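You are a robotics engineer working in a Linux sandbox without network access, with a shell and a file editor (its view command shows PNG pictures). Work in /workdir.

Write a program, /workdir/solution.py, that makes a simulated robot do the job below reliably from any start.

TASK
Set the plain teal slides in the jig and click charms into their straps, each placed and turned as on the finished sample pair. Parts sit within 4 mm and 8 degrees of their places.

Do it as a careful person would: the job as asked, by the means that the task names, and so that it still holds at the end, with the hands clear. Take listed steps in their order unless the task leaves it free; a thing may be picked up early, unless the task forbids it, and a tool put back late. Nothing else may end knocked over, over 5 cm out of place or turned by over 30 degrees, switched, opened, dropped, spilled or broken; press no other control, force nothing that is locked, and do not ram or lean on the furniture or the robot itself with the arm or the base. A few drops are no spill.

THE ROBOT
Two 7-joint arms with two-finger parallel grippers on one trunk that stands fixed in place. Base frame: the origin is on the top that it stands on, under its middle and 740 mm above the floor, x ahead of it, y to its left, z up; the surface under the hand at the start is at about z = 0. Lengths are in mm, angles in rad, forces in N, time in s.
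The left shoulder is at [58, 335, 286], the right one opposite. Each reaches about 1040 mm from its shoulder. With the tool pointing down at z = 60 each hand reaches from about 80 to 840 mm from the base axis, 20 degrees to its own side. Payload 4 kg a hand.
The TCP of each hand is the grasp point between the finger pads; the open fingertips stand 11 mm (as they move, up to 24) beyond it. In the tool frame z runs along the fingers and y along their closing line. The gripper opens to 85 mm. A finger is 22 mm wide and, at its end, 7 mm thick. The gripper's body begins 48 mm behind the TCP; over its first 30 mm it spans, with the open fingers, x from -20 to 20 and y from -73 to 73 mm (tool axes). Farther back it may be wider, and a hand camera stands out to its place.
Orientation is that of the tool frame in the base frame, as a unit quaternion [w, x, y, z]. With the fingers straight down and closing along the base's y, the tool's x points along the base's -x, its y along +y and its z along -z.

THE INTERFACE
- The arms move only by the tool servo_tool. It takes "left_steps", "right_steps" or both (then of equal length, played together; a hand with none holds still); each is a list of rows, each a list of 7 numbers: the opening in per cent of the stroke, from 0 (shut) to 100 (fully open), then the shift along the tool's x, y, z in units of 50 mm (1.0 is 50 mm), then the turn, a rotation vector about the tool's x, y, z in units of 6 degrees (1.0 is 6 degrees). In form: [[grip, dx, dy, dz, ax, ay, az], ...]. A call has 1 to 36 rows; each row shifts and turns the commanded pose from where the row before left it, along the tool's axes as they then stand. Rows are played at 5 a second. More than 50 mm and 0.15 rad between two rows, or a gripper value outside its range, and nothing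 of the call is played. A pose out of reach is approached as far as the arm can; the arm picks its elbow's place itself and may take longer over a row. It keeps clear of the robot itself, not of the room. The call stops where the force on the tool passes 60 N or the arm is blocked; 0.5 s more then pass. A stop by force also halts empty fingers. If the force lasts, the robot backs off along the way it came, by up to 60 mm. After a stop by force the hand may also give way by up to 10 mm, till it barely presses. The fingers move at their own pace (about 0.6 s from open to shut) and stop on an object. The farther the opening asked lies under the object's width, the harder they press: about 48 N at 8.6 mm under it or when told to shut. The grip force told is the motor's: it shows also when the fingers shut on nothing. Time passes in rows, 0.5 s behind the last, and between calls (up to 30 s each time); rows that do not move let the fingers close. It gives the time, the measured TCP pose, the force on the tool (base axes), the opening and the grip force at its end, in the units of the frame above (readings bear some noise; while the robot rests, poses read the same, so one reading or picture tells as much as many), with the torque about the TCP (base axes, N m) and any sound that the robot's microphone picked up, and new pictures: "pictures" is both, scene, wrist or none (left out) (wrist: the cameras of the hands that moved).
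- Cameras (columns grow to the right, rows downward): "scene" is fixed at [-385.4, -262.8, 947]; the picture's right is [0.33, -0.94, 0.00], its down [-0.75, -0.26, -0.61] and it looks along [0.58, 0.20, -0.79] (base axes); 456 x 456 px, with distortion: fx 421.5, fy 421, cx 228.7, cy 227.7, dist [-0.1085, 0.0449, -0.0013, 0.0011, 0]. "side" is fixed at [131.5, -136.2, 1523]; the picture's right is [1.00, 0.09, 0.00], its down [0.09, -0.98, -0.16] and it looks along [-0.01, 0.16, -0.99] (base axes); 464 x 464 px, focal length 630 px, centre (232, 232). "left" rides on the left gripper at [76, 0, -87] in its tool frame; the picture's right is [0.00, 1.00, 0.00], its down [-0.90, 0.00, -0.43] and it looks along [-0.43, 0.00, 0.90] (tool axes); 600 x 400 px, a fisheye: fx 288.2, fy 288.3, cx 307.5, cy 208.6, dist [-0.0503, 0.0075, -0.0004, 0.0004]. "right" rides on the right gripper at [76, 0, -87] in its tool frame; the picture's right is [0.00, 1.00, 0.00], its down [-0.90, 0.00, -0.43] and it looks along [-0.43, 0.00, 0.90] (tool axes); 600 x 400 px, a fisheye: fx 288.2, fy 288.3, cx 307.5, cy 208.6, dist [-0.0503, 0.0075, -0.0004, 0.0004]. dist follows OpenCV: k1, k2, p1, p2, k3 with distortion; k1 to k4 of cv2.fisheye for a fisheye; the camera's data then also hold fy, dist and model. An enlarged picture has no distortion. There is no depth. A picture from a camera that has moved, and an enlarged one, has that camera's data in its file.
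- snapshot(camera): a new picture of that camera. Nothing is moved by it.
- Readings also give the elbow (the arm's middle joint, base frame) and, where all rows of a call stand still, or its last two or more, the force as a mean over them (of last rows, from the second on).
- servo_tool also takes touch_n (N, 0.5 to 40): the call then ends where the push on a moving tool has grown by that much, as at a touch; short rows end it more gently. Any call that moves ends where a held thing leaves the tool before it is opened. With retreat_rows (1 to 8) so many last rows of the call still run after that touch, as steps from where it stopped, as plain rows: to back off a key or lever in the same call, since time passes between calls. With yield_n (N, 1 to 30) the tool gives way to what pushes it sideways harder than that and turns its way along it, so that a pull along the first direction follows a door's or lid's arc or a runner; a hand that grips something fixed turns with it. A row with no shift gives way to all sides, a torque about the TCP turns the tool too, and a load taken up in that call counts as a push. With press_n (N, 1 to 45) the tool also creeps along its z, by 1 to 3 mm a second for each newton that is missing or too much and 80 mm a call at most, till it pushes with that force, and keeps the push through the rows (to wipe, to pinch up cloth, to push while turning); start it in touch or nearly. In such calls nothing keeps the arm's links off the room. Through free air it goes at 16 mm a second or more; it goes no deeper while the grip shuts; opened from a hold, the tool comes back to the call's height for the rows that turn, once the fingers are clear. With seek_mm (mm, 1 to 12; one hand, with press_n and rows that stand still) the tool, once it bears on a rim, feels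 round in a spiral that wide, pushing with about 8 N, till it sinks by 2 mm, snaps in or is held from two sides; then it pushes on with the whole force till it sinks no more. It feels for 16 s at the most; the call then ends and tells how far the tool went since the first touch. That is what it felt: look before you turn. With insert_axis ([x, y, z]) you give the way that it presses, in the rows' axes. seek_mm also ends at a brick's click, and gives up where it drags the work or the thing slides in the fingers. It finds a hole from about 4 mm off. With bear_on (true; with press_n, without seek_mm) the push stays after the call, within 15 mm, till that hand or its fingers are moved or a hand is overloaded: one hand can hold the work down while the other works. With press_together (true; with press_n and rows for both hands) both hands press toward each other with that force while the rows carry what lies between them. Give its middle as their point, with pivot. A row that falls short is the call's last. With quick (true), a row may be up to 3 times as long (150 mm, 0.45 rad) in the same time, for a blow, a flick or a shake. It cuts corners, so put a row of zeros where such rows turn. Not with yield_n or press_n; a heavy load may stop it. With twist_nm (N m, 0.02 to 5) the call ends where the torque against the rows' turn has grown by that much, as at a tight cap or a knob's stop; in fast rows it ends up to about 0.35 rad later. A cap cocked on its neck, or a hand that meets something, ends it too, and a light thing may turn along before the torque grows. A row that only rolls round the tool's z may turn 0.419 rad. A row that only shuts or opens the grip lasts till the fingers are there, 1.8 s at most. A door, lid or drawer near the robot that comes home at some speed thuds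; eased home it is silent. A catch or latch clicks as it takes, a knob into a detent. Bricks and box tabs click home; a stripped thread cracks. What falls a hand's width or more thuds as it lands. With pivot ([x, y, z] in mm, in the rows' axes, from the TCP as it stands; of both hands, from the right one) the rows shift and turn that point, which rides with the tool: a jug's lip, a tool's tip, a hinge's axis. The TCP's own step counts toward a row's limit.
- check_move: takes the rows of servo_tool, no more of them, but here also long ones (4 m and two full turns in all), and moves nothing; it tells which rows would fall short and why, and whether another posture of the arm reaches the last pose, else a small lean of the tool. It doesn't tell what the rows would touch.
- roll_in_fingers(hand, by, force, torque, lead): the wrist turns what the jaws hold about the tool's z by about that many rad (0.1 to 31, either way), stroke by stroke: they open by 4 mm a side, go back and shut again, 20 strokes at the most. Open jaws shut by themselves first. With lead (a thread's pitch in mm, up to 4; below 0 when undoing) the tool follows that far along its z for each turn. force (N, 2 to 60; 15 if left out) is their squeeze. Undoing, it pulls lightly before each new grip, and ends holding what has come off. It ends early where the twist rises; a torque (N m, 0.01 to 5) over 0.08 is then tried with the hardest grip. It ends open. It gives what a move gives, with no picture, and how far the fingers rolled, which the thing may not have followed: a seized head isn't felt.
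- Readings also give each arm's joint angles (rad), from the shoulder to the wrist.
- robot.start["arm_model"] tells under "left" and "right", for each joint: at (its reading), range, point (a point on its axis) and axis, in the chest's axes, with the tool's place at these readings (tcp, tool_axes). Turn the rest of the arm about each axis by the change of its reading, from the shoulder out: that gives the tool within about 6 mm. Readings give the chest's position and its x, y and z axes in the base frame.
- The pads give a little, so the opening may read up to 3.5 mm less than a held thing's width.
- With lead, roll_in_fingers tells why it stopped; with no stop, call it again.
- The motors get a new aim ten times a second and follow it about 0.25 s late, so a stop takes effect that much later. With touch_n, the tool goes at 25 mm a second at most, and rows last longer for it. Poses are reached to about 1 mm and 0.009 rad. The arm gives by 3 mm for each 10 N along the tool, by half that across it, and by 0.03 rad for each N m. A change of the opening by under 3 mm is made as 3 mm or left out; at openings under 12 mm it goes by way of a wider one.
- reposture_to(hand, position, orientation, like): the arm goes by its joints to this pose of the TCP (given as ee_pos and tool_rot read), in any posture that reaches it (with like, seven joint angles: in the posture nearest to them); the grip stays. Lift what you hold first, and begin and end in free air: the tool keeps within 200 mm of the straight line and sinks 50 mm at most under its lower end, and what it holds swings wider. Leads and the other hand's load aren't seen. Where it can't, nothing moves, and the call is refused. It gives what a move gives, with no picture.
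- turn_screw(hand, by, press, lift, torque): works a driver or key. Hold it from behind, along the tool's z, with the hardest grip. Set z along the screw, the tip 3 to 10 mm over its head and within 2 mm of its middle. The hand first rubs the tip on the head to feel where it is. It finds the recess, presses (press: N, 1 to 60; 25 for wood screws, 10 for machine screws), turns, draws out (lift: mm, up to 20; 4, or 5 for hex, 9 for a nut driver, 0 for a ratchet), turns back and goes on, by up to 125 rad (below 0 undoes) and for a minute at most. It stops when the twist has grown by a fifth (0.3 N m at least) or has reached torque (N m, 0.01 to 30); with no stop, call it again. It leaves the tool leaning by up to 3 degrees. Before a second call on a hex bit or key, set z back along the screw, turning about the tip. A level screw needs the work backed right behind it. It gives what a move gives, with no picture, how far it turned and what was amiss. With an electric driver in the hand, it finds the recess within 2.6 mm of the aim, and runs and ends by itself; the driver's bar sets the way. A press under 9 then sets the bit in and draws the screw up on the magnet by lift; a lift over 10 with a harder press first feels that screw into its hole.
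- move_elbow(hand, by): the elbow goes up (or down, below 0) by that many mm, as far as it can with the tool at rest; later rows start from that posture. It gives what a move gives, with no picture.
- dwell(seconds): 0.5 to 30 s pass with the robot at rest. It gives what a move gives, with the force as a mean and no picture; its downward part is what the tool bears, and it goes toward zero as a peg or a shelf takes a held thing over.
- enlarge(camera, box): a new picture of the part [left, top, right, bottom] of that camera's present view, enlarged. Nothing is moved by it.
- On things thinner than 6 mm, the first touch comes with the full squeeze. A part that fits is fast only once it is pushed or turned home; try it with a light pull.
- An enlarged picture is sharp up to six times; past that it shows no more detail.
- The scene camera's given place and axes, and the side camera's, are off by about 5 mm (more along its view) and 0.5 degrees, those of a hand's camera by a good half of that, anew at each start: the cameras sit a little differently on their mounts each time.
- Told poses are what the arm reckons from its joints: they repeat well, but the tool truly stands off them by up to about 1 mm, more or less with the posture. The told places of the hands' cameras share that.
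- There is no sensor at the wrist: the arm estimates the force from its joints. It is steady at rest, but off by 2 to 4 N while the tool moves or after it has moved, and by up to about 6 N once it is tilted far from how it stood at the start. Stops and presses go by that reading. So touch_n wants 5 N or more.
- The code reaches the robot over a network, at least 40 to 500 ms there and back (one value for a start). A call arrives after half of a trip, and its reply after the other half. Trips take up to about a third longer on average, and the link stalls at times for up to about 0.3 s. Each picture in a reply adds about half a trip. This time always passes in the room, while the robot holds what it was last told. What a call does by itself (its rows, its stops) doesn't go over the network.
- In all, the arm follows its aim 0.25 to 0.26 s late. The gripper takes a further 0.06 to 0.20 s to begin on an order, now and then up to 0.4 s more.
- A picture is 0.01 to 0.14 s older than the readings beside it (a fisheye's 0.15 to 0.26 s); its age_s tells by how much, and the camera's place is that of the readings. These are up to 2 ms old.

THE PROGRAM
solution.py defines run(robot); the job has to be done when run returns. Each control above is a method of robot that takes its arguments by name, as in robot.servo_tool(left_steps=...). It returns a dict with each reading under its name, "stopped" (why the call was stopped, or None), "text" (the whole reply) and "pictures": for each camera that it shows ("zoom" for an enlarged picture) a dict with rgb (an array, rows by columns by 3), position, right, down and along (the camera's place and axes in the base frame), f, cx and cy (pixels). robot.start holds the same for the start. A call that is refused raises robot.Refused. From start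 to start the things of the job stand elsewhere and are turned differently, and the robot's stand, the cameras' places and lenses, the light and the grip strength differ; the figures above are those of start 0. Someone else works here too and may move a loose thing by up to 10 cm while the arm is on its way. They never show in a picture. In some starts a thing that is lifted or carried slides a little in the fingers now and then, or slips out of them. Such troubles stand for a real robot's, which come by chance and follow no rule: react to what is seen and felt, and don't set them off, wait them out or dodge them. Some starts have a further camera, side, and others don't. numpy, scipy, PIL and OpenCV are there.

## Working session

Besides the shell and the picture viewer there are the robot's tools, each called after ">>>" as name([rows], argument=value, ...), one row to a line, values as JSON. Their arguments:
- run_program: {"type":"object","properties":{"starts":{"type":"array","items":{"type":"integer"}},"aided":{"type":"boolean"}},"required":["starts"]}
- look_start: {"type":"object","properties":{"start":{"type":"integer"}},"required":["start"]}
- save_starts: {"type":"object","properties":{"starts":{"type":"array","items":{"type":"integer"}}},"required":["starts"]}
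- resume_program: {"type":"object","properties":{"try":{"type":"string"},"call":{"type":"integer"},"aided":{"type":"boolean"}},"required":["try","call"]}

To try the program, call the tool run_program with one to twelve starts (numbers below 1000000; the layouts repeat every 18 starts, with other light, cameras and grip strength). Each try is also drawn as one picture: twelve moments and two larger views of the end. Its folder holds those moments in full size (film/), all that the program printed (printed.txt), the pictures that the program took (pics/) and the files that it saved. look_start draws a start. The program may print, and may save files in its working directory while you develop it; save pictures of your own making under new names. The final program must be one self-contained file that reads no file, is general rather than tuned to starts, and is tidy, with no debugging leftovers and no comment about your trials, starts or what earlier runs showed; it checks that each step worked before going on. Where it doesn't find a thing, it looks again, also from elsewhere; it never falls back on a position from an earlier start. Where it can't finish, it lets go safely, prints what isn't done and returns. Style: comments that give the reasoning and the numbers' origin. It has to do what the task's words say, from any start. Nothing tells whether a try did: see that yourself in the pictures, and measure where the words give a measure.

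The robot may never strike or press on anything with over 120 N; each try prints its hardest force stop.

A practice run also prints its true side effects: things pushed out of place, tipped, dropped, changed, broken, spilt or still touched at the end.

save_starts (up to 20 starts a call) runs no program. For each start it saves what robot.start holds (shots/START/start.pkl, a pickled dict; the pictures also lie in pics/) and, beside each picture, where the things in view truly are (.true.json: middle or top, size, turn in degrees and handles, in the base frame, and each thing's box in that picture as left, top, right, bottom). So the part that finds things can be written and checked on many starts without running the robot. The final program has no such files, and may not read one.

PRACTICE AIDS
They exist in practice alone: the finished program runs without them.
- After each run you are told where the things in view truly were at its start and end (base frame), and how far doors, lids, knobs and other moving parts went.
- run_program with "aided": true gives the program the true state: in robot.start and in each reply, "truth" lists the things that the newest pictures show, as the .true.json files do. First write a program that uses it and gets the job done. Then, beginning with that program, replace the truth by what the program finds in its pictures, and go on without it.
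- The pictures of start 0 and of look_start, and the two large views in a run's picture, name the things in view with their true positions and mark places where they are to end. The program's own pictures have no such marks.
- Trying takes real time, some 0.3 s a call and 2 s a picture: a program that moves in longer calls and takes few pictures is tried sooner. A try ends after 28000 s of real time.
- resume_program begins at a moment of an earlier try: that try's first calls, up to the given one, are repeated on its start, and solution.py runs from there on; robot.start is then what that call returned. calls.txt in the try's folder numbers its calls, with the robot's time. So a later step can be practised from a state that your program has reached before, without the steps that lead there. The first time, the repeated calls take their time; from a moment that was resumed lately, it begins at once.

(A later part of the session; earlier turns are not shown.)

```bash
cd /workdir && cat dev/p7_plan.py; cat dev/d_dev.py
```

```text
# ---------------------------------------------------------------------------------------------
# Planning how to hold a charm
# ---------------------------------------------------------------------------------------------

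SPARE = 7.0         # the fingers open this much wider than what they take
STANDOFF = 32.0     # from this far back the camera sees a charm between the fingertips
FLIPS = np.array([np.eye(4), flat_pose(0, 0, 0, np.pi)])    # the camera on either side

# A way to move a thing: the tool's pose in the thing's frame, the thing's width there and how much
# less the fingers may shut to, and the thing's poses on the way.
Hold = namedtuple("Hold", "score hand pose width give places")


@lru_cache(maxsize=None)
def finger_skin(width):
    """Balls of no size on the space that the fingers sweep when they close on that width."""
    boxes = gripper_boxes(width)[:4] + np.array([[[0, 0, 0], [0, SPARE / 2, 0]],
                                                 [[0, -SPARE / 2, 0], [0, 0, 0]]] * 2)
    return at_height(np.vstack([box_skin(*box, 4.5) for box in boxes]), 0)


class Grip:
    """One way of taking a charm, with all the places that the pads may have on it.

    R is the tool's attitude in the charm's frame.  contacts are the lines that the pads touch,
    each that long.  margin tells for each pose how far it may be off: 2 mm of every line must be
    well inside the pad, whose tip is rounded over its last millimetre.
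    """

    PLACES = grid(np.arange(-10.0, 11), np.arange(0.0, 13))     # across the pad, and from its tip

    def __init__(self, R, width, contacts, length, flaw=0.0, give=3.5):
        centre = contacts.mean((0, 1))
        across, depth = self.PLACES.T[:, :, None, None]
        x, _, z = np.moveaxis((contacts - centre) @ R, -1, 0)
        inside = np.minimum(PAD_HALF - np.abs(x + across), depth - z - 1)
        self.margin = np.clip(inside / 2.5, 0, 1).mean(-1).min(-1) * length - 2
        offsets = np.column_stack([self.PLACES[:, 0], 0 * self.margin, fingertip(width) - self.PLACES[:, 1]])
        self.poses = pose_of(R, centre - offsets @ R.T)
        self.R, self.width, self.flaw, self.give = R, width, flaw, give


def rolled(closing, rolls):
    """Tool attitudes that close along a line in the head's plane; roll 0 faces the charm."""
    return turn(closing, rad(rolls)) @ np.column_stack([np.cross(closing, -EZ), closing, -EZ])


def head_grips(shape, most_roll):
    for angle, half in shape.grips.items():
        closing, across = turn(EZ, rad(angle)).T[:2]
        u, v = shape.rim @ closing[:2], shape.rim @ across[:2]
        touched = min((v[u > u.max() - 0.1], v[u < u.min() + 0.1]), key=np.ptp)
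        centre = closing * (u.max() + u.min()) / 2 + across * (touched.max() + touched.min()) / 2
        contacts = np.array([np.linspace(0, HEAD * EZ, 12) + centre + s * half * across for s in (-1, 1)])
        for R in rolled(closing, np.arange(-most_roll, most_roll + 1, 15)):
            yield Grip(R, np.ptp(u), contacts, HEAD, flaw=0.5 * (half == 0))


def peg_grips(pose):
    """Grips that leave the head free for the other hand; one closing line is level."""
    level = unit(np.cross(rot(pose)[2], EZ) + 1e-3 * EX)
    contacts = np.linspace(0, (2 - PEG) * EZ, 12)[None]
    for closing in turn(EZ, rad(np.arange(0, 180, 15))) @ level:
        for R in rolled(closing, [90, 105, 120, 135, 150, -90, -105, -120, -135, -150]):
            grip = Grip(R, 2 * PEG_RADIUS, contacts, PEG - 1.5)
            pads = grid(*gripper_boxes(grip.width)[0].T)
            grip.margin = np.minimum(grip.margin, -carry(grip.poses, pads)[..., 2].max(1))
            yield grip


def pinches(charm):
    """Grips from above on whatever sticks out, good enough to carry a charm out of a corner.

    The farther the two touched points are out of line, the more it will turn as the pads shut.
    """
    for R in rot(charm.pose).T @ turn(EZ, rad(np.arange(0, 180, 10))) @ DOWN:
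        across, closing, down = R.T
        u = (charm.skin - MIDDLE) @ closing
        skew = np.cross(charm.skin[u > u.max() - 0.4].mean(0) - charm.skin[u < u.min() + 0.4].mean(0), closing)
        contacts = MIDDLE + closing * (u.max() + u.min()) / 2 + circle(4, n=12) @ np.array([across, down])
        for lean in turn(closing, rad([0, 20, -20, 40, -40])):
            yield Grip(lean @ R, np.ptp(u), contacts[None], 5, flaw=norm(skew) / 8, give=np.ptp(u) - 4)


class Planner:
    """Finds holds that leave room for the fingers and that an arm can reach."""

    LEAST = 0.5     # mm of margin: the tool comes to rest about this far off its aim
    AMPLE = 2.0     # more margin than this gains nothing

    def __init__(self, room, hands):
        self.room, self.hands = room, hands
        self.rng, self.whim = np.random.default_rng(0), 0.0    # after a failure, choices vary

    def margins(self, grip, place, margin, without):
        """The margins that are left when the charm is at that place."""
        left = np.full(len(margin), -1.0)
        kept = np.flatnonzero(margin > self.LEAST)
        if (rot(place) @ grip.R)[2, 2] < -0.6:      # leaning farther, the hand meets the table
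            skin = finger_skin(round(grip.width))
            for balls in (skin[skin[:, 2] == skin[:, 2].max()][::5], skin):     # few points first
                if len(kept):
                    free = self.room.clearance(carry_balls(place @ grip.poses[kept], balls), without, self.AMPLE)
                    kept, free = kept[free > self.LEAST], free[free > self.LEAST]
            if len(kept):
                left[kept] = np.minimum(margin[kept], free)
        return left

    def holds(self, charm, grips, *stops):
        """Holds that suit one of the places at each stop, the best first."""
        without, found = (charm, *self.hands), []
        for grip in grips:
            ways = [(grip.margin, ())]
            for stop in stops:
                ways = [(self.margins(grip, place, margin, without), (*places, place))
                        for margin, places in ways for place in stop]
                ways = [way for way in ways if way[0].max() > self.LEAST]
            for (margin, places), flip in product(ways, FLIPS):
                i = np.argmax(np.minimum(margin, self.AMPLE) + 0.1 * grip.margin
                              - 0.02 * np.abs(grip.PLACES[:, 0]))
                score = min(margin[i], self.AMPLE) - grip.flaw
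                found.append(Hold(score, None, grip.poses[i] @ flip, grip.width, grip.give, places))
        return self.feasible(found, charm)

    def feasible(self, found, thing):
        """Those holds that have room and are in reach, each with its hand; the best first."""
        roomy, ways_in, holds = [], [], []
        for hold in found:
            tools = np.array(hold.places) @ hold.pose
            way_in = np.concatenate([tools, tools @ shift(0, 0, -STANDOFF)])
            skin = carry_balls(way_in, gripper_skin(round(hold.width + SPARE)))
            if self.room.clearance(skin, (thing, *self.hands), 1.0).min() > 0:
                lean = np.arccos(np.clip(-tools[:, 2, 2], -1, 1)).sum()
                roomy.append(hold._replace(score=hold.score - 0.7 * lean))
                ways_in.append(way_in)
        for hand in self.hands if roomy else ():
            q, slack = hand.postures(np.concatenate(ways_in), self.hands)
            q, slack = q.reshape(len(roomy), -1, 7), slack.reshape(len(roomy), -1).min(1)
            cost = (2.5 * np.maximum(0.4 - slack, 0) + 0.02 * np.abs(q[:, 0] - hand.q).sum(1)
                    + 0.03 * np.ptp(q, axis=1).sum(1) + self.whim * self.rng.random(len(roomy)))
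            holds += [hold._replace(score=hold.score - c, hand=hand)
                      for hold, c, free in zip(roomy, cost, slack) if free > 0.08]
        return sorted(holds, key=lambda hold: -hold.score)

    def meeting(self, charm, give, take):
        """A pose of the charm at which two hands can hold it at once, or None.

        The hands lean evenly from both sides, low over the table, so that a drop does no harm.
        """
        skins = [gripper_skin(round(hold.width + SPARE)) for hold in (give, take)]
        way_in = inv(give.pose) @ take.pose @ shift(0, 0, 1) @ pose_of(p=np.outer((0, 0.5, 1), -STANDOFF * EZ))
        points = carry(way_in, skins[1][:, :3]).reshape(-1, 3)
        if np.min(gripper_distance(points, give.width + SPARE) - 3 * np.tile(skins[1][:, 3], 3)) < 0.5:
            return None
        down = unit(give.pose[:3, 2] + take.pose[:3, 2])
        upright = turn(np.cross(down, -EZ) + 1e-6 * EX, np.arccos(-down[2]))
        spots = grid(np.arange(200, 560, 80), np.arange(-480, 481, 80), (60, 110))
        below = self.room.clearance(at_height(spots * (1, 1, 0) + 70 * EZ, 0)[:, None], (charm, *self.hands), 50.0)
        spots = spots[below > 45]
        poses = pose_of((turn(EZ, np.arange(12) * np.pi / 6) @ upright)[:, None], spots).reshape(-1, 4, 4)
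        cost, links = pos(poses)[:, 2] / 100 + self.whim * self.rng.random(len(poses)), []
        for hold in (give, take):
            q, slack = hold.hand.arm.posture(poses @ hold.pose)
            cost += np.where(slack > 0.15, 2 * np.maximum(0.6 - slack, 0), np.inf)
            links.append(hold.hand.arm.links(q))
        a, b = links[0][:, :, None], links[1][:, None]
        cost[(norm(a[..., :3] - b[..., :3]) - a[..., 3] - b[..., 3]).min((1, 2)) < 60] = np.inf
        for i in np.argsort(cost)[:min(40, np.isfinite(cost).sum())]:
            if all(self.room.clearance(carry_balls(poses[i] @ hold.pose, skin), (charm, *self.hands)) > 15
                   and self.room.clearance(arm[i], (charm, *hold.hand.stand, *self.hands)) > 15
                   for hold, skin, arm in zip((give, take), skins, links)):
                return poses[i]
        return None

    def handover(self, charm, goals):
        """One hand's hold on the peg, the other's on the head, and where they meet; or None."""
        gives = self.holds(charm, peg_grips(charm.pose), [charm.pose])
        takes = self.holds(charm, head_grips(charm.shape, 0), goals) if gives else []
        pairs = [(give, take) for give in gives for take in takes if give.hand is not take.hand]
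        for give, take in sorted(pairs, key=lambda pair: -pair[0].score - pair[1].score)[:60]:
            meeting = self.meeting(charm, give, take)
            if meeting is not None:
                return give, take, meeting
        return None


# ---- dev only
import pickle, time, traceback, os
np.set_printoptions(precision=1, suppress=True, linewidth=200)
LIMIT = 1700
DEV = dict(link=None, n=0, calls=0, t0=time.time(), views=[])
def note(*a):
    print('%4d %5.0f' % (DEV['calls'], DEV['link'].state['clock'] if DEV['link'] else 0), *[getattr(x, 'name', type(x).__name__) if isinstance(x, Solid) else x for x in [round(float(y), 2) if isinstance(y, float) else y for y in a]], flush=True)
def keep(view, e, pose):
    DEV['views'].append(dict(call=DEV['calls'], rgb=cv2.imencode('.jpg', np.clip(view.rgb, 0, 255).astype(np.uint8), [1, 93])[1], f=view.f, c=view.centre, cam=view.pose, e=e, pose=pose))
_call = Link.call
def call(self, control, **k):
    DEV['link'] = self; DEV['calls'] += 1
    if self.state['clock'] > LIMIT: raise RuntimeError('dev time limit')
    r = _call(self, control, **k)
    h = [l for l in r['text'].split('\n') if 'heard' in l]
    if r.get('stopped') and 'as was asked' not in str(r['stopped']) or h: note('  >', control, r.get('stopped'), h)
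    return r
Link.call = call
_look = Hand.look
def look(self, point, radius):
    v = _look(self, point, radius); keep(v, None, point); return v
Hand.look = look
_inspect = Hand.inspect
def inspect(self, point, radius, distance, others=()):
    try: v = _inspect(self, point, radius, distance, others)
    except Trouble as t: note('inspect failed', self.name, point, round(radius), t); raise
    if radius > 60: note('inspect', self.name, point, round(radius))
    return v
Hand.inspect = inspect
_search_flat = search_flat
def search_flat(edges, view, centre, z):
    f = _search_flat(edges, view, centre, z); note('flat', pos(f[0][0]), deg(yaw_of(f[0][0])).round(1), [round(float(s), 2) for _, s in f]); return f
_run = run
def run(robot):
    try: _run(robot)
    except Exception: traceback.print_exc(); print(traceback.format_exc())
    finally:
        note('real', round(time.time() - DEV['t0']), 'cpu', round(time.process_time()))
        pickle.dump(DEV['views'], open('views.pkl', 'wb'))
```

```bash
cd /workdir && cat dev/p8_job.py
```

```text
# ---------------------------------------------------------------------------------------------
# The job
# ---------------------------------------------------------------------------------------------

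class Socket:
    """A hole in a plain slide, with the charm that the sample has there."""

    def __init__(self, job, side, shape, place):
        self.job, self.side, self.shape, self.clicked = job, side, shape, None
        self.places = place @ flat_pose(0, 0, 0, np.arange(shape.symmetry) * 2 * np.pi / shape.symmetry)
        self.name = f"the {shape.name} charm on the {Slide.FEET[side].lower()} slide"

    @property
    def slide(self):
        return self.job.slides[self.side]

    @property
    def goals(self):
        return self.slide.pose @ self.places

    def offset(self, charm):
        """How far a charm is from its place here, in mm and in degrees."""
        off = inv(self.goals) @ charm.pose
        return norm(pos(off[0])), deg(norm(rotvec(rot(off))).min())


class Job:
    ATTEMPTS = 6
    PROUD = 1.2     # a peg drops into the strap until the head is this far above it

    def __init__(self, robot):
        self.link, self.room = Link(robot), Room()
        self.hands = [Hand(self.link, self.room, name) for name in ("left", "right")]
        self.survey, self.planner = Survey(self.room, self.hands), Planner(self.room, self.hands)
        self.jig = self.rack = None
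        self.slides, self.samples, self.seated = {}, {}, set()      # by side
        self.charms, self.sockets = [], []
        self.subject = None     # the thing that is being handled
        self.last_seen = None   # where a thing was that has to be looked for again

    # ---- knowing where things are

    def look_round(self):
        survey = self.survey
        for hand in self.hands:
            hand.park()
        for hand in self.hands:
            hand.calibrate()
        ahead = np.array([330.0, 0, 0])
        survey.scan(ahead, 400, 480)
        self.jig = survey.find("jig", survey.jig_at, ahead)
        middle = pos(self.jig.pose)
        while len(self.slides) + len(self.samples) < 4:
            self.find_slide(middle)
        with suppress(Trouble):     # the job can be done without these two
            self.rack = survey.find("rack", survey.rack_at, middle)
        with suppress(Trouble):
            survey.find("sign", survey.sign_at, pos(self.samples[-1].pose))
        for side, sample in self.samples.items():
            self.sockets += [Socket(self, side, *item) for item in survey.read_sample(sample)]
            self.room.add(Solid(sample.pose, (-118, -69, 0), (118, 69, MAT)))
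        # Wide shapes go in first, while the fingers have room on the strap.
        self.sockets.sort(key=lambda socket: list(SHAPES).index(socket.shape.name))
        for shape in SHAPES.values():
            with suppress(Trouble):
                self.find_charms(shape, middle)
        if self.rack:
            for hole in carry(self.rack.pose, Rack.HOLES[self.rack.taken]):
                if self.room.distance(hole[None] + MIDDLE, (self.rack,)) > 0:
                    self.room.add(Rod(hole, hole + (HEAD + 1) * EZ, 15))    # a charm for other work

    def find_slide(self, near):
        slide = self.survey.find("slide", self.survey.slide_at, near)
        (self.samples if slide.finished else self.slides)[slide.side] = slide
        note("slide", slide.side, slide.finished, pos(slide.pose), deg(yaw_of(slide.pose)))

    def find_charms(self, shape, near):
        """Finds as many of a shape as the sample asks for."""
        while sum(c.shape is shape for c in self.charms) < sum(s.shape is shape for s in self.sockets):
            self.charms.append(self.survey.find(shape.name, lambda point, _: self.survey.charm_at(shape, point), near))

    def forget(self, thing):
        """A thing that slipped, toppled or was moved has to be found anew."""
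        self.last_seen, self.subject = pos(thing.pose) * (1, 1, 0), None
        self.room.solids.remove(thing)
        if thing in self.charms:
            self.charms.remove(thing)
        else:
            del self.slides[thing.side]

    def look_again(self):
        """Looks round where the lost thing was, farther than the 100 mm that it may have been moved."""
        near = pos(self.jig.pose) if self.last_seen is None else self.last_seen
        self.survey.start_afresh()
        with suppress(Trouble):
            self.survey.scan(near, 170, 380)
        return near

    def refit(self, hand, thing, centre, radius, doubt, reaches=(3, 2, 1.2, 0.7, 0.6)):
        """Corrects a thing's pose by a picture from where the hand is; False if it isn't there."""
        view = hand.look(centre, radius)

        def edges(_, pose):
            e = thing.edges(view, pose)
            points = carry(pose, e[:, :3])
            sight = points[:, None] + unit(view.eye - points)[:, None] * np.arange(1.5, 80, 2.5)[:, None]
            return e[view.shows(points) & (self.room.distance(sight, (thing,), 5.0).min(1) > 0.4)]

        if len(edges(view, thing.pose)) < 20:     # hidden: what was known has to do
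            note("refit", thing, "hidden")
            return True
        pose, share = fit_pose(edges, [view], thing.pose, reaches, doubt)
        # One picture tells distance poorly, to about 1.5 mm: trust only what goes beyond that.
        ray = unit(centre - view.eye)
        pose = moved(pose, -ray * np.clip(0.7 * ray @ (pos(pose) - pos(thing.pose)), -1.5, 1.5))
        note("refit", thing, pos(pose) - pos(thing.pose), deg(rotvec(rot(pose) @ rot(thing.pose).T)), round(share, 2), len(edges(view, pose)))
        keep(view, edges(view, pose), pose)
        if share < 0.35:
            return False
        thing.pose = pose
        if hand.load is thing:
            hand.grasp = inv(hand.pose) @ pose
        return True

    def confirm(self, hand, thing):
        """Makes sure that a charm or a slide is where it is thought to be, and how exactly."""
        if thing in self.charms:
            there = self.refit(hand, thing, carry(thing.pose, MIDDLE[None])[0], 24, (2, 0.3))
        else:
            there = self.refit(hand, thing, carry(thing.pose, HOLES).mean(0), 50, (4, 0.05), (6, 4, 2.5, 1.5, 1))
        if not there:
            raise Trouble(f"the {thing.name} is not where it was")

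    # ---- handling

    def take(self, hold, thing, squeeze=0.0):
        hand, self.subject = hold.hand, thing
        note("take", thing, hand.name, round(hold.score, 2), "lean", deg(np.arccos(-0.99999 * (thing.pose @ hold.pose)[2, 2])).round(), "width", round(hold.width, 1))
        self.survey.make_way(hand)
        hand.set_opening(hold.width + SPARE)
        hand.travel(thing.pose @ hold.pose @ shift(0, 0, -STANDOFF))
        self.confirm(hand, thing)
        goal = thing.pose @ hold.pose
        hand.go_straight(goal @ shift(0, 0, -16))
        if (short := hand.feel_to(goal)) > 2.5:
            raise Trouble(f"the fingers met something {short:.1f} mm short of the {thing.name}")
        hand.set_opening(squeeze)
        note("shut", short, hand.gap)
        if not hold.width - hold.give < hand.gap < hold.width + 3.5:
            raise Trouble(f"the fingers shut to {hand.gap:.1f} mm on the {thing.name}")
        hand.load, hand.grasp, hand.width = thing, inv(hand.pose) @ thing.pose, hold.width

    def pick_up(self, hold, thing, squeeze=0.0):
        self.take(hold, thing, squeeze)
        hold.hand.go_straight(moved(hold.hand.pose, 28 * EZ), step=10)

    def release(self, hand):
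        hand.let_go(hand.width + SPARE)
        hand.go_straight(hand.pose @ shift(0, 0, -STANDOFF), step=12)

    def seat(self, side):
        """Sets a slide in its pocket.  It is taken by the strap's two edges, which leaves the
        fingers clear of the rim and of the other slide."""
        while side not in self.slides:
            self.find_slide(self.look_again())
        slide, pocket = self.slides[side], self.jig.pocket(side)
        leans = from_rotvec(rad(grid(np.arange(-35, 36, 7), (0, -8, 8), [0])))
        grips = pose_of(leans[:, None] @ turn(EZ, rad([90, -90])) @ DOWN,
                        (np.mean(STRAP_ENDS), 0, STRAP_TOP - 2)).reshape(-1, 4, 4)
        for places in ((slide.pose, pocket), (slide.pose,)):
            if holds := self.planner.feasible([Hold(0, None, grip, STROKE - SPARE, 30, places) for grip in grips], slide):
                break
        else:
            raise Trouble(f"no hand reaches the {slide.name}")
        hand = holds[0].hand
        self.pick_up(holds[0], slide, squeeze=54)     # the foam gives: this presses with about 6 N
        if len(places) == 1:
            raise Trouble(f"the {slide.name} has to be set down for the other hand")
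        hand.travel(moved(pocket, 28 * EZ) @ inv(hand.grasp))
        slide.squash = hand.gap / np.ptp(STRAP_ENDS)
        self.confirm(hand, slide)
        slide.squash = 1.0
        goal = pocket @ inv(hand.grasp)
        hand.go_straight(moved(goal, 9 * EZ), step=10)
        note("seat short", hand.feel_to(moved(goal, -3 * EZ)))
        self.release(hand)
        self.confirm(hand, slide)
        views = self.survey.look_at_strap(slide)
        slide.pose, share = fit_pose(lambda *_: slide.strap, views, slide.pose, (4, 2.5, 1.5, 1, 0.6), (5, 0.05))
        strap = carry(slide.pose, HOLES).mean(0)
        note("seated", strap - carry(pocket, HOLES).mean(0), deg(rotvec(rot(inv(pocket) @ slide.pose))), round(share, 2))
        slide.pose = flat_pose(*strap, yaw_of(slide.pose)) @ shift(*-HOLES.mean(0))
        self.subject = None
        # On the pocket's rim the slide would stand 5 mm too high.
        off = carry(slide.pose, slide.skin) - carry(pocket, slide.skin)
        if share < 0.5 or norm(off[:, :2]).max() > 3.3 or off[0, 2] > 2.5:
            raise Trouble(f"the {slide.name} is not down in its pocket")
        self.seated.add(side)
        self.survey.bases.append(slide)

    def insert(self, hand, base, goal):
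        """Stands the held charm in a hole of a strap or of the rack."""
        charm, place = hand.load, inv(base.pose) @ goal
        hand.travel(moved(goal, 32 * EZ) @ inv(hand.grasp))
        self.confirm(hand, charm)
        if not self.refit(hand, base, pos(goal), 52, (1.5, 0.005)):
            raise Trouble("the hole is not where it was")
        tool = base.pose @ place @ inv(hand.grasp)
        hand.go_straight(moved(tool, 12 * EZ), step=10)
        short = hand.feel_to(tool)
        note("insert short", short, hand.read("force"))
        if short > PEG - 3:
            raise Trouble(f"the {charm.name} missed its hole")
        self.release(hand)
        charm.pose = moved(base.pose @ place, EZ * self.PROUD * (base is not self.rack))
        self.confirm(hand, charm)
        self.subject = None

    def rack_places(self):
        """Upright poses in the rack's roomiest holes."""
        if not self.rack:
            return []
        holes = carry(self.rack.pose, Rack.HOLES)
        room = self.room.distance(holes + 30 * EZ, (self.rack, *self.hands), 90.0)
        free = self.room.distance(holes + MIDDLE, (self.rack, *self.hands)) > 20
        best = [i for i in np.argsort(-room) if free[i]][:3]
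        return list(pose_of(turn(EZ, np.arange(8) * np.pi / 4)[:, None], holes[best]).reshape(-1, 4, 4))

    def set_down(self, hand):
        """Lays what a hand holds on a free part of the table, in the reach of both arms."""
        thing = hand.load
        skin = carry(thing.pose, thing.skin) - pos(thing.pose)
        spots = grid(np.arange(140, 600, 30), np.arange(-600, 601, 30), [0.0])
        room = self.room.distance(spots, (thing, *self.hands), 200.0) - norm(skin[:, :2]).max()
        cost = norm(spots - pos(thing.pose)) / 400 + norm(spots - (330, 0, 0)) / 300 - np.minimum(room, 75) / 20
        for i in np.argsort(np.where(room > 20, cost, np.inf))[:12]:
            poses = pose_of(turn(EZ, np.arange(8) * np.pi / 4) @ rot(thing.pose), spots[i] - skin[:, 2].min() * EZ)
            tools = moved(poses @ inv(hand.grasp), 20 * EZ)
            q, slack = hand.postures(tools)
            good = (slack > 0.1) & (hand.clearance(tools) > 12)
            if good.any():
                with suppress(Trouble):
                    hand.travel(tools[good][np.argmin(np.abs(q[good] - hand.q).sum(1))])
                    break
        hand.feel_to(moved(hand.pose, -EZ * (carry(thing.pose, thing.skin)[:, 2].min() + 1)))
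        self.release(hand)
        self.forget(thing)

    def hand_over(self, charm, give, take, meeting):
        self.pick_up(give, charm)
        give.hand.travel(meeting @ inv(give.hand.grasp))
        self.take(take, charm)
        self.release(give.hand)
        give.hand.park()

    def bring(self, socket, charms):
        """Takes one of these charms to the socket, or else a step nearer to it."""
        planner, shape = self.planner, socket.shape
        targets = [(socket.slide, socket.goals), (self.rack, self.rack_places())]

        def best(options):
            return max(options, key=lambda option: option[0].score, default=None)

        for base, goals in targets:
            loose = [c for c in charms if base is not self.rack or not self.in_rack(c)]
            if option := best((hold, c) for c in loose for hold in planner.holds(c, head_grips(shape, 45), [c.pose], goals)[:1]):
                hold, charm = option
                note("plan: direct to", base)
                self.pick_up(hold, charm)
                return self.insert(hold.hand, base, hold.places[1])
        for (base, goals), charm in product(targets, charms):
            if plan := planner.handover(charm, goals):
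                note("plan: handover to", base)
                self.hand_over(charm, *plan)
                return self.insert(plan[1].hand, base, plan[1].places[0])
        if option := best((hold, c) for c in charms for hold in planner.holds(c, pinches(c), [c.pose])[:1]):
            note("plan: relocate")
            self.pick_up(*option)
            return self.set_down(option[0].hand)
        self.survey.scan(pos(charms[0].pose), 240, 450)     # bare table beside it may give the hand more room
        raise Trouble(f"the fingers find no room round the {shape.name} charm")

    def in_rack(self, charm):
        return charm.pose[2, 2] > 0.95 and norm(carry(self.rack.pose, Rack.HOLES) - pos(charm.pose)).min() < 4

    def press(self, charm):
        """Pushes a charm home with shut fingertips, by steps, until it snaps."""
        level = pose_of(p=carry(charm.pose, (HEAD + EMBLEM) * EZ[None])[0])
        tools = pose_of(turn(EZ, np.arange(12) * np.pi / 6) @ DOWN, fingertip(0) * EZ)
        holds = self.planner.feasible([Hold(0, None, tool, 0, 0, [moved(level, 3 * EZ)]) for tool in tools], charm)
        if not holds:
            raise Trouble(f"no hand can press the {charm.name}")
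        hold = max(holds, key=lambda hold: hold.score - min(1, hold.hand.error(level @ hold.pose) / 200))
        hand, touch, snaps, self.subject = hold.hand, level @ hold.pose, self.link.snaps, charm
        self.survey.make_way(hand)
        hand.set_opening(0)
        hand.travel(moved(touch, 12 * EZ))
        hand.feel_to(moved(touch, -3 * EZ))
        for force in (20, 28, 36, 45):      # push fits take 5 to 45 N
            if self.link.snaps == snaps:
                hand.play(hand.aim[None], rest=5, press_n=force)
                note("press", force, (pos(hand.pose) - pos(touch)).round(1), hand.read("force"), self.link.snaps - snaps)
        # The aim has crept on below the tool, so part of the way back only takes up the slack.
        hand.play(straight(hand.aim, moved(hand.aim, 50 * EZ), 10), rest=1)
        if self.link.snaps == snaps:
            raise Trouble(f"the {charm.name} did not click")
        charm.pose, self.subject = moved(charm.pose, -self.PROUD * EZ), None

    def fill(self, socket):
        for _ in range(12):
            free = [c for c in self.charms if c.shape is socket.shape and not any(c is s.clicked for s in self.sockets)]
            if self.last_seen is not None or not free:
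                near, self.last_seen = self.look_again(), None
                with suppress(Missing) if free else nullcontext():
                    self.find_charms(socket.shape, near)
                continue
            near = [c for c in free if socket.offset(c)[0] < 20]
            if near:
                distance, angle = socket.offset(near[0])
                note("offset", round(distance, 1), round(angle, 1))
                if distance < 3.5 and angle < 5:
                    self.press(near[0])
                    socket.clicked = near[0]
                    return
            self.bring(socket, near or free)
        raise Trouble(f"{socket.name} won't sit right")

    def recover(self):
        """After a mishap: nothing stays in the hands, and nothing is taken for known."""
        for hand in self.hands:
            with suppress(Trouble):
                if hand.load and hand.gap > 2:
                    self.set_down(hand)
            with suppress(Trouble):
                if not hand.parked and hand.clearance(hand.pose[None])[0] < 15:
                    hand.let_go(hand.gap + SPARE)
                    hand.go_straight(hand.pose @ shift(0, 0, -45))
            hand.load = None
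        if self.subject:
            self.forget(self.subject)

    def persist(self, step, *arguments):
        for attempt in range(self.ATTEMPTS):
            self.planner.whim = 0.6 * attempt
            try:
                return step(*arguments)
            except Trouble as trouble:
                print(f"Setback: {trouble}.")
                self.recover()
                if isinstance(trouble, Missing):
                    return

    def check(self, side):
        """Looks at a finished slide; returns what is wrong with it."""
        slide, faults = self.slides[side], []
        views = self.survey.look_at_strap(slide)
        for socket in self.sockets:
            if socket.side == side and socket.clicked:
                charm = socket.clicked
                charm.pose, share = fit_pose(charm.edges, views, charm.pose, (2.5, 1.5, 1, 0.6))
                distance, angle = socket.offset(charm)
                note("check", charm, round(distance, 1), round(angle, 1), round(share, 2))
                if share < 0.4 or distance > 4 or angle > 8:
                    faults.append(f"{socket.name} is not as on the sample")
        return faults

    def work(self):
        """Does what can be done, and returns what is left."""
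        self.look_round()
        # The nearer slide goes first, so that the other one need not be carried over it.
        for side in sorted(self.slides, key=lambda side: norm(pos(self.slides[side].pose) - pos(self.jig.pose))):
            self.persist(self.seat, side)
        self.last_seen = None
        for socket in self.sockets:
            if socket.side in self.seated:
                note("=====", socket.name)
                self.persist(self.fill, socket)
        return ([f"the {foot.lower()} slide is not in the jig" for side, foot in Slide.FEET.items() if side not in self.seated]
                + [f"{socket.name} is not clicked in" for socket in self.sockets if not socket.clicked]
                + [fault for side in self.seated for fault in self.check(side)])


def run(robot):
    job = Job(robot)
    try:
        left = job.work()
    except Trouble as trouble:
        left = [f"the job was broken off, as {trouble}"]
    job.recover()
    for hand in job.hands:
        with suppress(Trouble):
            hand.park()
    print("Not done: " + "; ".join(left) + "." if left else "Both slides are finished.")
```

View /tmp/a.png

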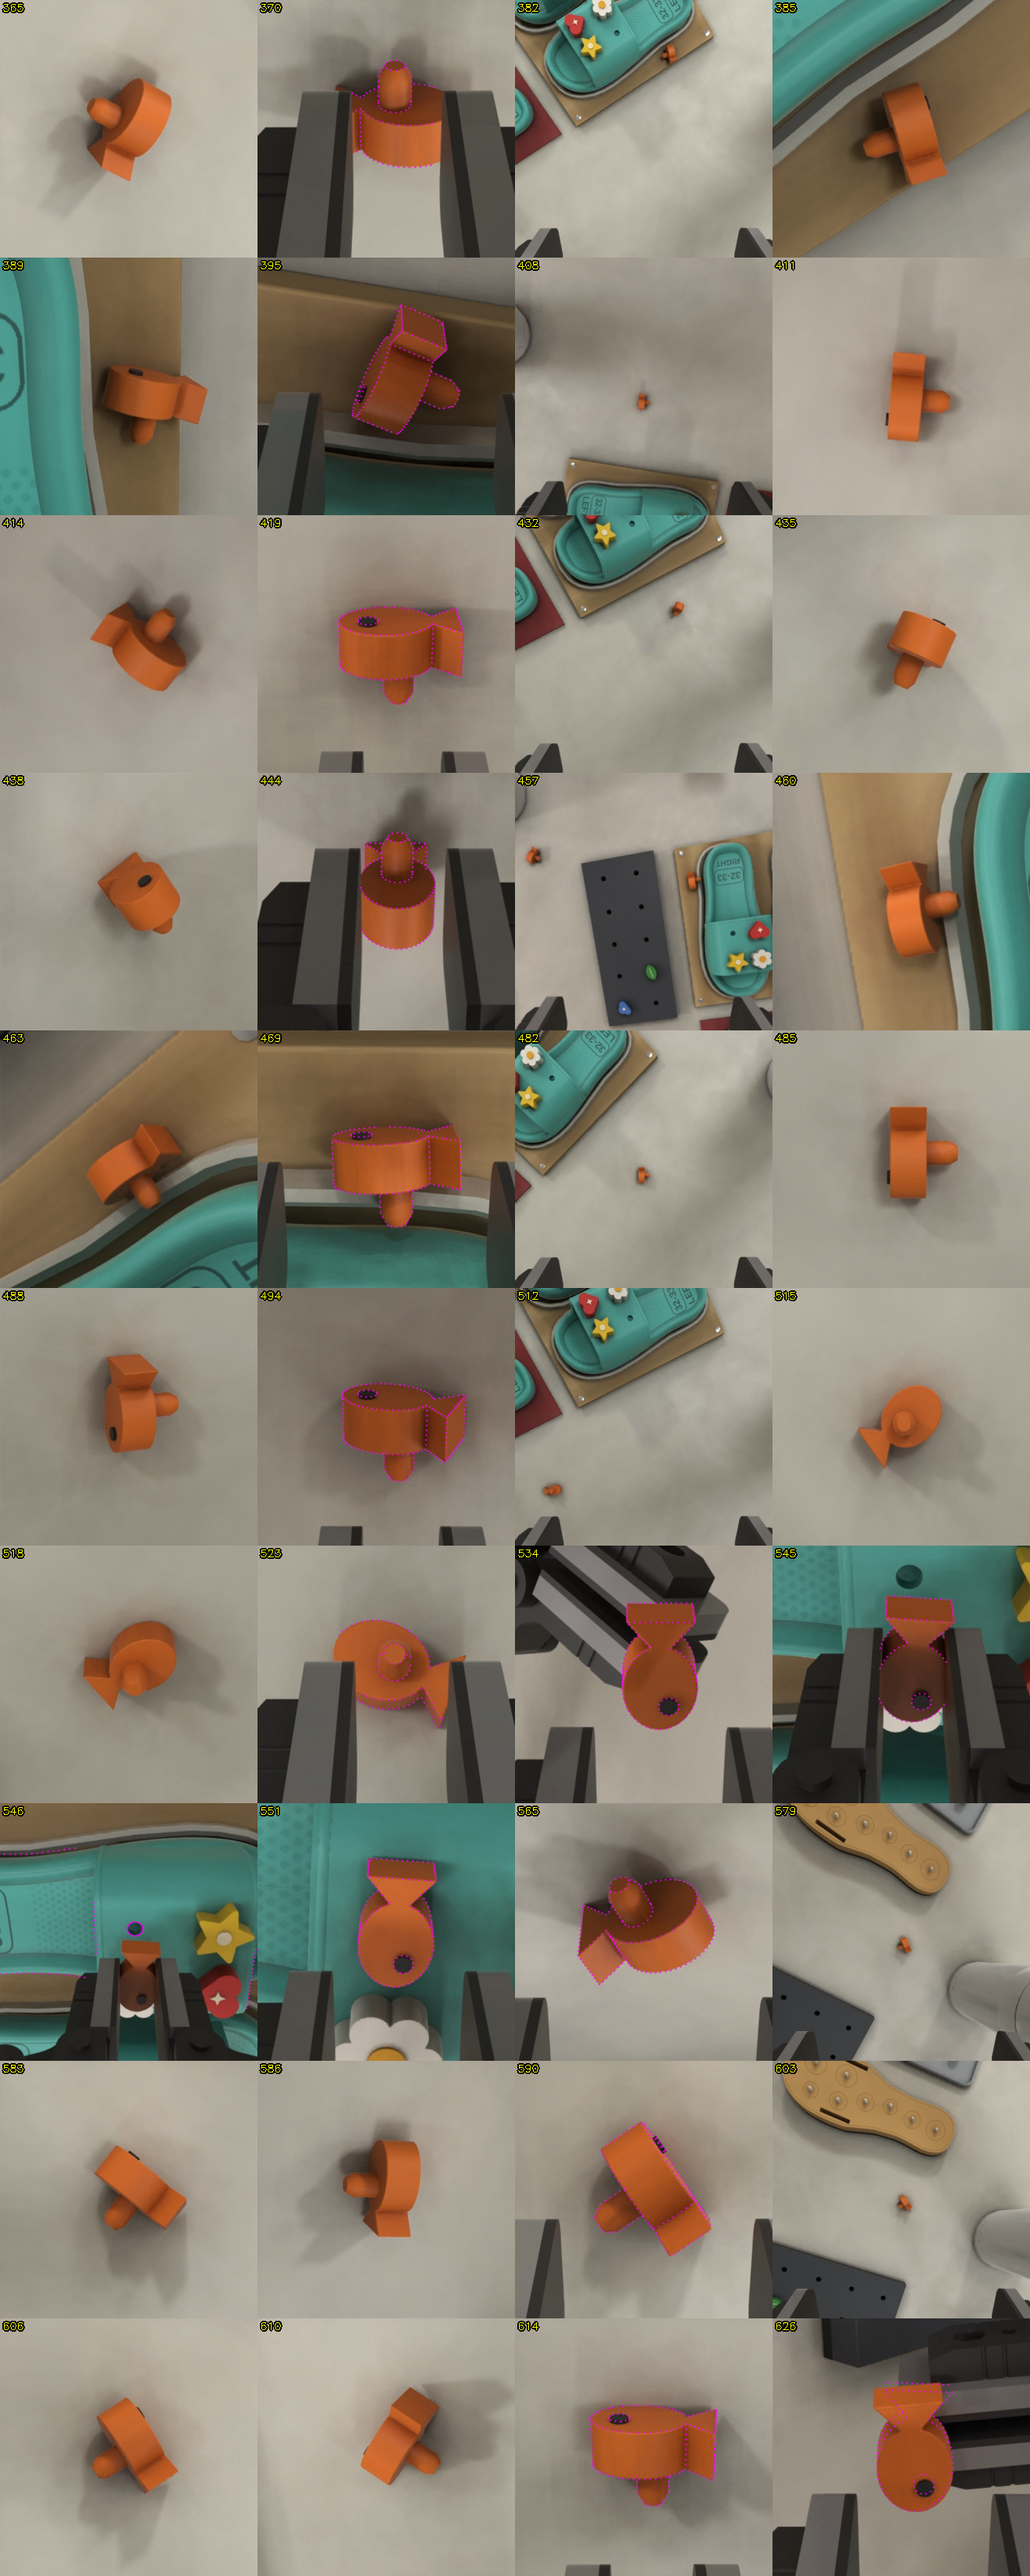

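```bash
cd /workdir && sed -n '/the fish charm/,$p' runs/019_start0/printed.txt | cut -c1-200 | head -170
```

```text
 342   632 ===== the fish charm on the left slide
 342   632 plan: relocate
 342   632 take fish charm left 0.76 lean 0.0 width 21.4
 346   641 refit fish charm [0.1 0.9 0.4] [-1.  -0.1 -0.4] 0.94 144
 349   647 shut 0.66 21.1
 359   663 inspect left [ 260.3 -329.3    0. ] 170
 365   671 charm fish [ 256. -330.   10.] 0.96 [ 259.8 -328.3    7.5] [-1.  -0.3 -0. ]
 365   671 plan: handover to left slide
 365   671 take fish charm left 0.9 lean 0.0 width 6.0
 370   681 refit fish charm [-0.1 -0.4 -0.3] [ 0.  -0.1  0. ] 0.98 93
 373   688 shut 0.41 5.9
 376   695   > servo_tool stopped in row 19 (left hand): the held thing left the tool; the commanded pose is now the measured one []
Setback: something slipped out of the left hand.
 382   707 inspect left [359.4 240.3   0. ] 170
 389   716 charm fish [260. 152.  10.] 0.9 [265.5 152.   15.5] [-1.   0.3 -0. ]
 389   716 plan: relocate
 389   716 take fish charm right 0.66 lean 0.0 width 21.0
 395   737 refit fish charm [-0.3  0.4  0.1] [ 1.6 -0.3  0.2] 0.93 171
 398   743 shut 0.97 17.2
 408   758 inspect right [290.2 270.9   0. ] 170
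 414   766 charm fish [286. 270.  10.] 0.89 [288.8 269.8   6.3] [-1.  -0.1 -0. ]
 414   766 plan: handover to left slide
 414   766 take fish charm right 0.54 lean 1.0 width 6.0
 419   778 refit fish charm [-0.  -0.2  0.1] [-0.1  0.8 -0.1] 0.94 158
 422   784 shut 0.72 5.9
 425   789   > servo_tool stopped in row 7 (right hand): the held thing left the tool; the commanded pose is now the measured one []
Setback: something slipped out of the right hand.
 432   801 inspect left [375.4 260.1   0. ] 170
 438   809 charm fish [300. 216.  10.] 0.81 [301.5 219.4  10.4] [-0.8 -0.6 -0. ]
 438   809 plan: handover to left slide
 438   809 take fish charm right 0.76 lean 0.0 width 6.0
 444   829 refit fish charm [-0.5 -0.2  0.5] [-3.9 -3.5 -0.3] 0.93 140
 447   836 shut 0.59 5.9
 450   841   > servo_tool stopped in row 12 (right hand): the held thing left the tool; the commanded pose is now the measured one ['heard: thud']
Setback: something slipped out of the right hand.
 457   856 inspect right [ 279.9 -131.2    0. ] 170
 463   864 charm fish [239.  -54.8  15. ] 0.92 [240.6 -50.9  17.2] [ 0.  -1.  -0.3]
 463   864 plan: relocate
 463   864 take fish charm left 0.69 lean 0.0 width 23.4
 469   885 refit fish charm [0.7 0.5 0.1] [0.6 1.  0.3] 0.96 143
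 472   892 shut 1.27 22.6
 482   911 inspect left [320.2 270.9   0. ] 170
 488   917 charm fish [326. 270.  10.] 0.9 [322.7 271.2   7.6] [ 0.7 -0.7  0. ]
 488   917 plan: handover to left slide
 488   917 take fish charm right 0.31 lean 15.0 width 6.0
 494   933 refit fish charm [-0.5  0.4 -0.1] [0.8 0.4 0.1] 0.89 177
 497   940 shut 0.79 5.9
 505   955   > servo_tool stopped in row 4 (right hand): the held thing left the tool; the commanded pose is now the measured one ['heard: thud']
Setback: something slipped out of the right hand.
 512   968 inspect left [360.4 239.4   0. ] 170
 518   975 charm fish [522. 252.  10.] 0.9 [523.5 251.6   8.8] [ 0. -0. -1.]
 518   975 plan: handover to left slide
 518   975 take fish charm left -0.04 lean 45.0 width 6.0
 523   994 refit fish charm [-0.1 -0.7 -0.3] [ 0.3  0.3 -0.1] 0.89 93
 526  1001 shut 0.41 5.9
 530  1010 take fish charm right 0.74 lean 68.0 width 14.2
 534  1018 refit fish charm [ 0.5 -0.4 -0.8] [ 0.9  0.1 -0.6] 0.92 157
 537  1025 shut 1.06 14.0
 545  1040 refit fish charm [ 0.1  0.3 -0.2] [-0.8 -0.3 -4.2] 0.95 108
 546  1040 refit left slide [-0.  -0.2 -0.1] [ 0.  -0.   0.1] 0.83 87
 548  1045 insert short 1.57 [0.  0.1 4.5]
 551  1048 refit fish charm [-0.4  0.4  0.3] [0.3 0.1 0.2] 0.98 150
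 551  1048 offset 1.6 0.4
 557  1060 press 20 [ 0.6  0.4 -0.7] [-3.4 -7.6 20.6] 0
 558  1062   > servo_tool None ['heard: snap']
 558  1062 press 28 [ 0.4  0.2 -1.8] [-5.2 -9.8 28. ] 1
 559  1064 ===== the fish charm on the right slide
 559  1064 plan: relocate
 559  1064 take fish charm left 0.68 lean 20.0 width 24.8
 565  1080 refit fish charm [-0.1 -0.1 -0.3] [ 1.8 -1.1  0.2] 0.95 171
 568  1086 shut 0.46 24.6
 579  1105 inspect left [ 200.7 -330.2    0. ] 170
 586  1113 charm fish [ 200. -334.   10.] 0.92 [ 201.6 -330.5    6.5] [-0.6 -0.8  0. ]
 586  1113 plan: relocate
 586  1113 take fish charm left 0.25 lean 20.0 width 21.8
 590  1122 refit fish charm [-0.2  0.  -0. ] [-0.4 -1.1  0.2] 0.96 137
 593  1129 shut 1.16 21.4
 603  1143 inspect left [ 230.8 -329.3    0. ] 170
 610  1155 charm fish [ 228. -332.   10.] 0.98 [ 230.9 -329.     7.9] [-0.6 -0.8  0. ]
 610  1155 plan: handover to right slide
 610  1155 take fish charm left 0.94 lean 0.0 width 6.0
 614  1164 refit fish charm [ 0.4 -0.6 -0.6] [-0.  -0.6  0.1] 0.96 178
 617  1170 shut 0.94 5.9
 621  1183 take fish charm right 1.89 lean 45.0 width 14.2
 626  1194 refit fish charm [ 1.9 -1.4  0.6] [ -1.9  -8.7 -11.6] 0.52 117
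 629  1200   > servo_tool stopped in row 2 (left hand): the held thing left the tool; the commanded pose is now the measured one []
Setback: something slipped out of the right hand.
 641  1225 inspect right [ 441.8 -241.     0. ] 170
 647  1235 charm fish [ 506. -130.   10.] 0.83 [ 503.  -131.1   11.8] [0.7 0.7 0. ]
 647  1235 plan: handover to right slide
 647  1235 take fish charm left 0.55 lean 15.0 width 6.0
 653  1249 refit fish charm [-0.5  0.3 -0.4] [0.8 0.1 0.3] 0.94 155
 656  1256 shut 0.62 5.9
 660  1268 take fish charm right 1.7 lean 45.0 width 14.2
 664  1278 refit fish charm [1.  0.  0.6] [ 0.6  0.1 -0.6] 0.99 149
 667  1286 shut 0.84 14.0
 675  1304 refit fish charm [-0.6 -1.  -1.1] [ 0.1  4.2 -3.5] 0.68 117
 676  1304 refit right slide [-0.6 -0.  -0.2] [ 0.1  0.  -0. ] 0.73 91
 678  1309 insert short 6.89 [ 1.  -1.   2.1]
Setback: the fish charm missed its hole.
 689  1330 inspect left [320.2 269.9   0. ] 170
 695  1339 charm fish [322. 270.  10.] 0.84 [322.  270.7   7.1] [-0. -0.  1.]
 695  1339 plan: direct to right slide
 695  1339 take fish charm right 1.8 lean 1.0 width 14.2
 701  1354 refit fish charm [-0.4  0.7  0.6] [-0.8  0.  -0.2] 0.97 149
 704  1360 shut 1.37 13.7
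 708  1366 refit fish charm [0.3 0.3 0. ] [-0.9  2.3 -1.2] 0.67 120
 709  1366 refit right slide [ 0.5  0.3 -0. ] [-0.   0.1  0.1] 0.75 92
 711  1371 insert short 7.31 [-0.2 -1.9  3. ]
Setback: the fish charm missed its hole.
 720  1387 inspect right [318.4 270.6   0. ] 170
 728  1402 charm fish [322. 270.  10.] 0.79 [320.2 271.4   7.3] [-0. -0.  1.]
 728  1402 plan: direct to right slide
 728  1402 take fish charm right 0.99 lean 16.0 width 14.2
 735  1420 refit fish charm [-0.   0.3  0.3] [-0.5  0.4  0.1] 0.98 117
 738  1427 shut 1.06 13.7
 742  1432 refit fish charm [ 0.6 -0.4  0.1] [ 0.1  0.5 -1. ] 0.9 99
 743  1432 refit right slide [ 0.9 -0.7  0.1] [ 0.1 -0.   0.2] 0.8 55
 745  1438 insert short 2.03 [ 0.  -0.3  4.8]
 748  1442 refit fish charm [ 0.4 -0.1  0.5] [ 0.2 -0.1 -0.2] 1.0 116
 748  1442 offset 1.8 0.3
 753  1451 press 20 [ 0.8  1.1 -0.5] [-2.8 -3.9 19.9] 0
 754  1453   > servo_tool None ['heard: snap']
 754  1453 press 28 [ 0.7  0.8 -1.4] [-4.3 -5.9 29. ] 1
 762  1463 check heart charm 1.5 0.6 0.96
 762  1463 check flower charm 1.3 0.6 0.97
 762  1463 check star charm 1.1 0.8 0.99
 762  1463 check fish charm 1.0 0.2 0.93
 768  1470 check heart charm 0.7 1.1 1.0
 768  1470 check flower charm 0.9 0.4 0.97
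 768  1470 check star charm 1.0 0.4 0.95
 768  1470 check fish charm 1.0 0.4 0.96
Both slides are finished.
 770  1476 real 2242 cpu 202
```

```bash
cd /workdir && sed -n '365,382p;417,432p;442,457p;492,512p' runs/019_start0/calls.txt | cut -c1-330
```

```text
365 671.1 s enlarge
366 676.6 s servo_tool
367 677.1 s check_move
368 679.9 s servo_tool
369 681.4 s move_elbow
370 681.8 s enlarge
371 683.5 s servo_tool
372 685.8 s servo_tool
373 687.9 s servo_tool
374 689.5 s servo_tool
375 690.3 s check_move
376 694.9 s servo_tool
377 696.7 s servo_tool
378 698.4 s servo_tool
379 700.9 s servo_tool
380 701.4 s check_move
381 706.9 s servo_tool
382 707.3 s enlarge
417 776.5 s servo_tool
418 778.0 s move_elbow
419 778.3 s enlarge
420 780.1 s servo_tool
421 782.4 s servo_tool
422 784.4 s servo_tool
423 786.1 s servo_tool
424 786.5 s check_move
425 788.7 s servo_tool
426 790.5 s servo_tool
427 792.2 s servo_tool
428 792.8 s check_move
429 797.8 s servo_tool
430 798.3 s check_move
431 801.4 s servo_tool
432 801.8 s enlarge
442 823.8 s check_move
443 829.2 s servo_tool
444 829.6 s enlarge
445 831.3 s servo_tool
446 833.6 s servo_tool
447 835.5 s servo_tool
448 837.2 s servo_tool
449 837.9 s check_move
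450 841.0 s servo_tool
451 842.9 s servo_tool
452 844.6 s servo_tool
453 847.3 s servo_tool
454 847.8 s check_move
455 854.1 s servo_tool
456 856.0 s move_elbow
457 856.4 s enlarge
492 927.4 s check_move
493 933.2 s servo_tool
494 933.6 s enlarge
495 935.4 s servo_tool
496 937.7 s servo_tool
497 939.8 s servo_tool
498 941.4 s servo_tool
499 944.4 s check_move
500 947.5 s servo_tool
501 949.6 s check_move
502 951.2 s servo_tool
503 952.9 s move_elbow
504 953.3 s check_move
505 954.9 s servo_tool
506 956.8 s servo_tool
507 958.5 s servo_tool
508 959.1 s check_move
509 964.6 s servo_tool
510 965.2 s check_move
511 968.2 s servo_tool
512 968.6 s enlarge
```

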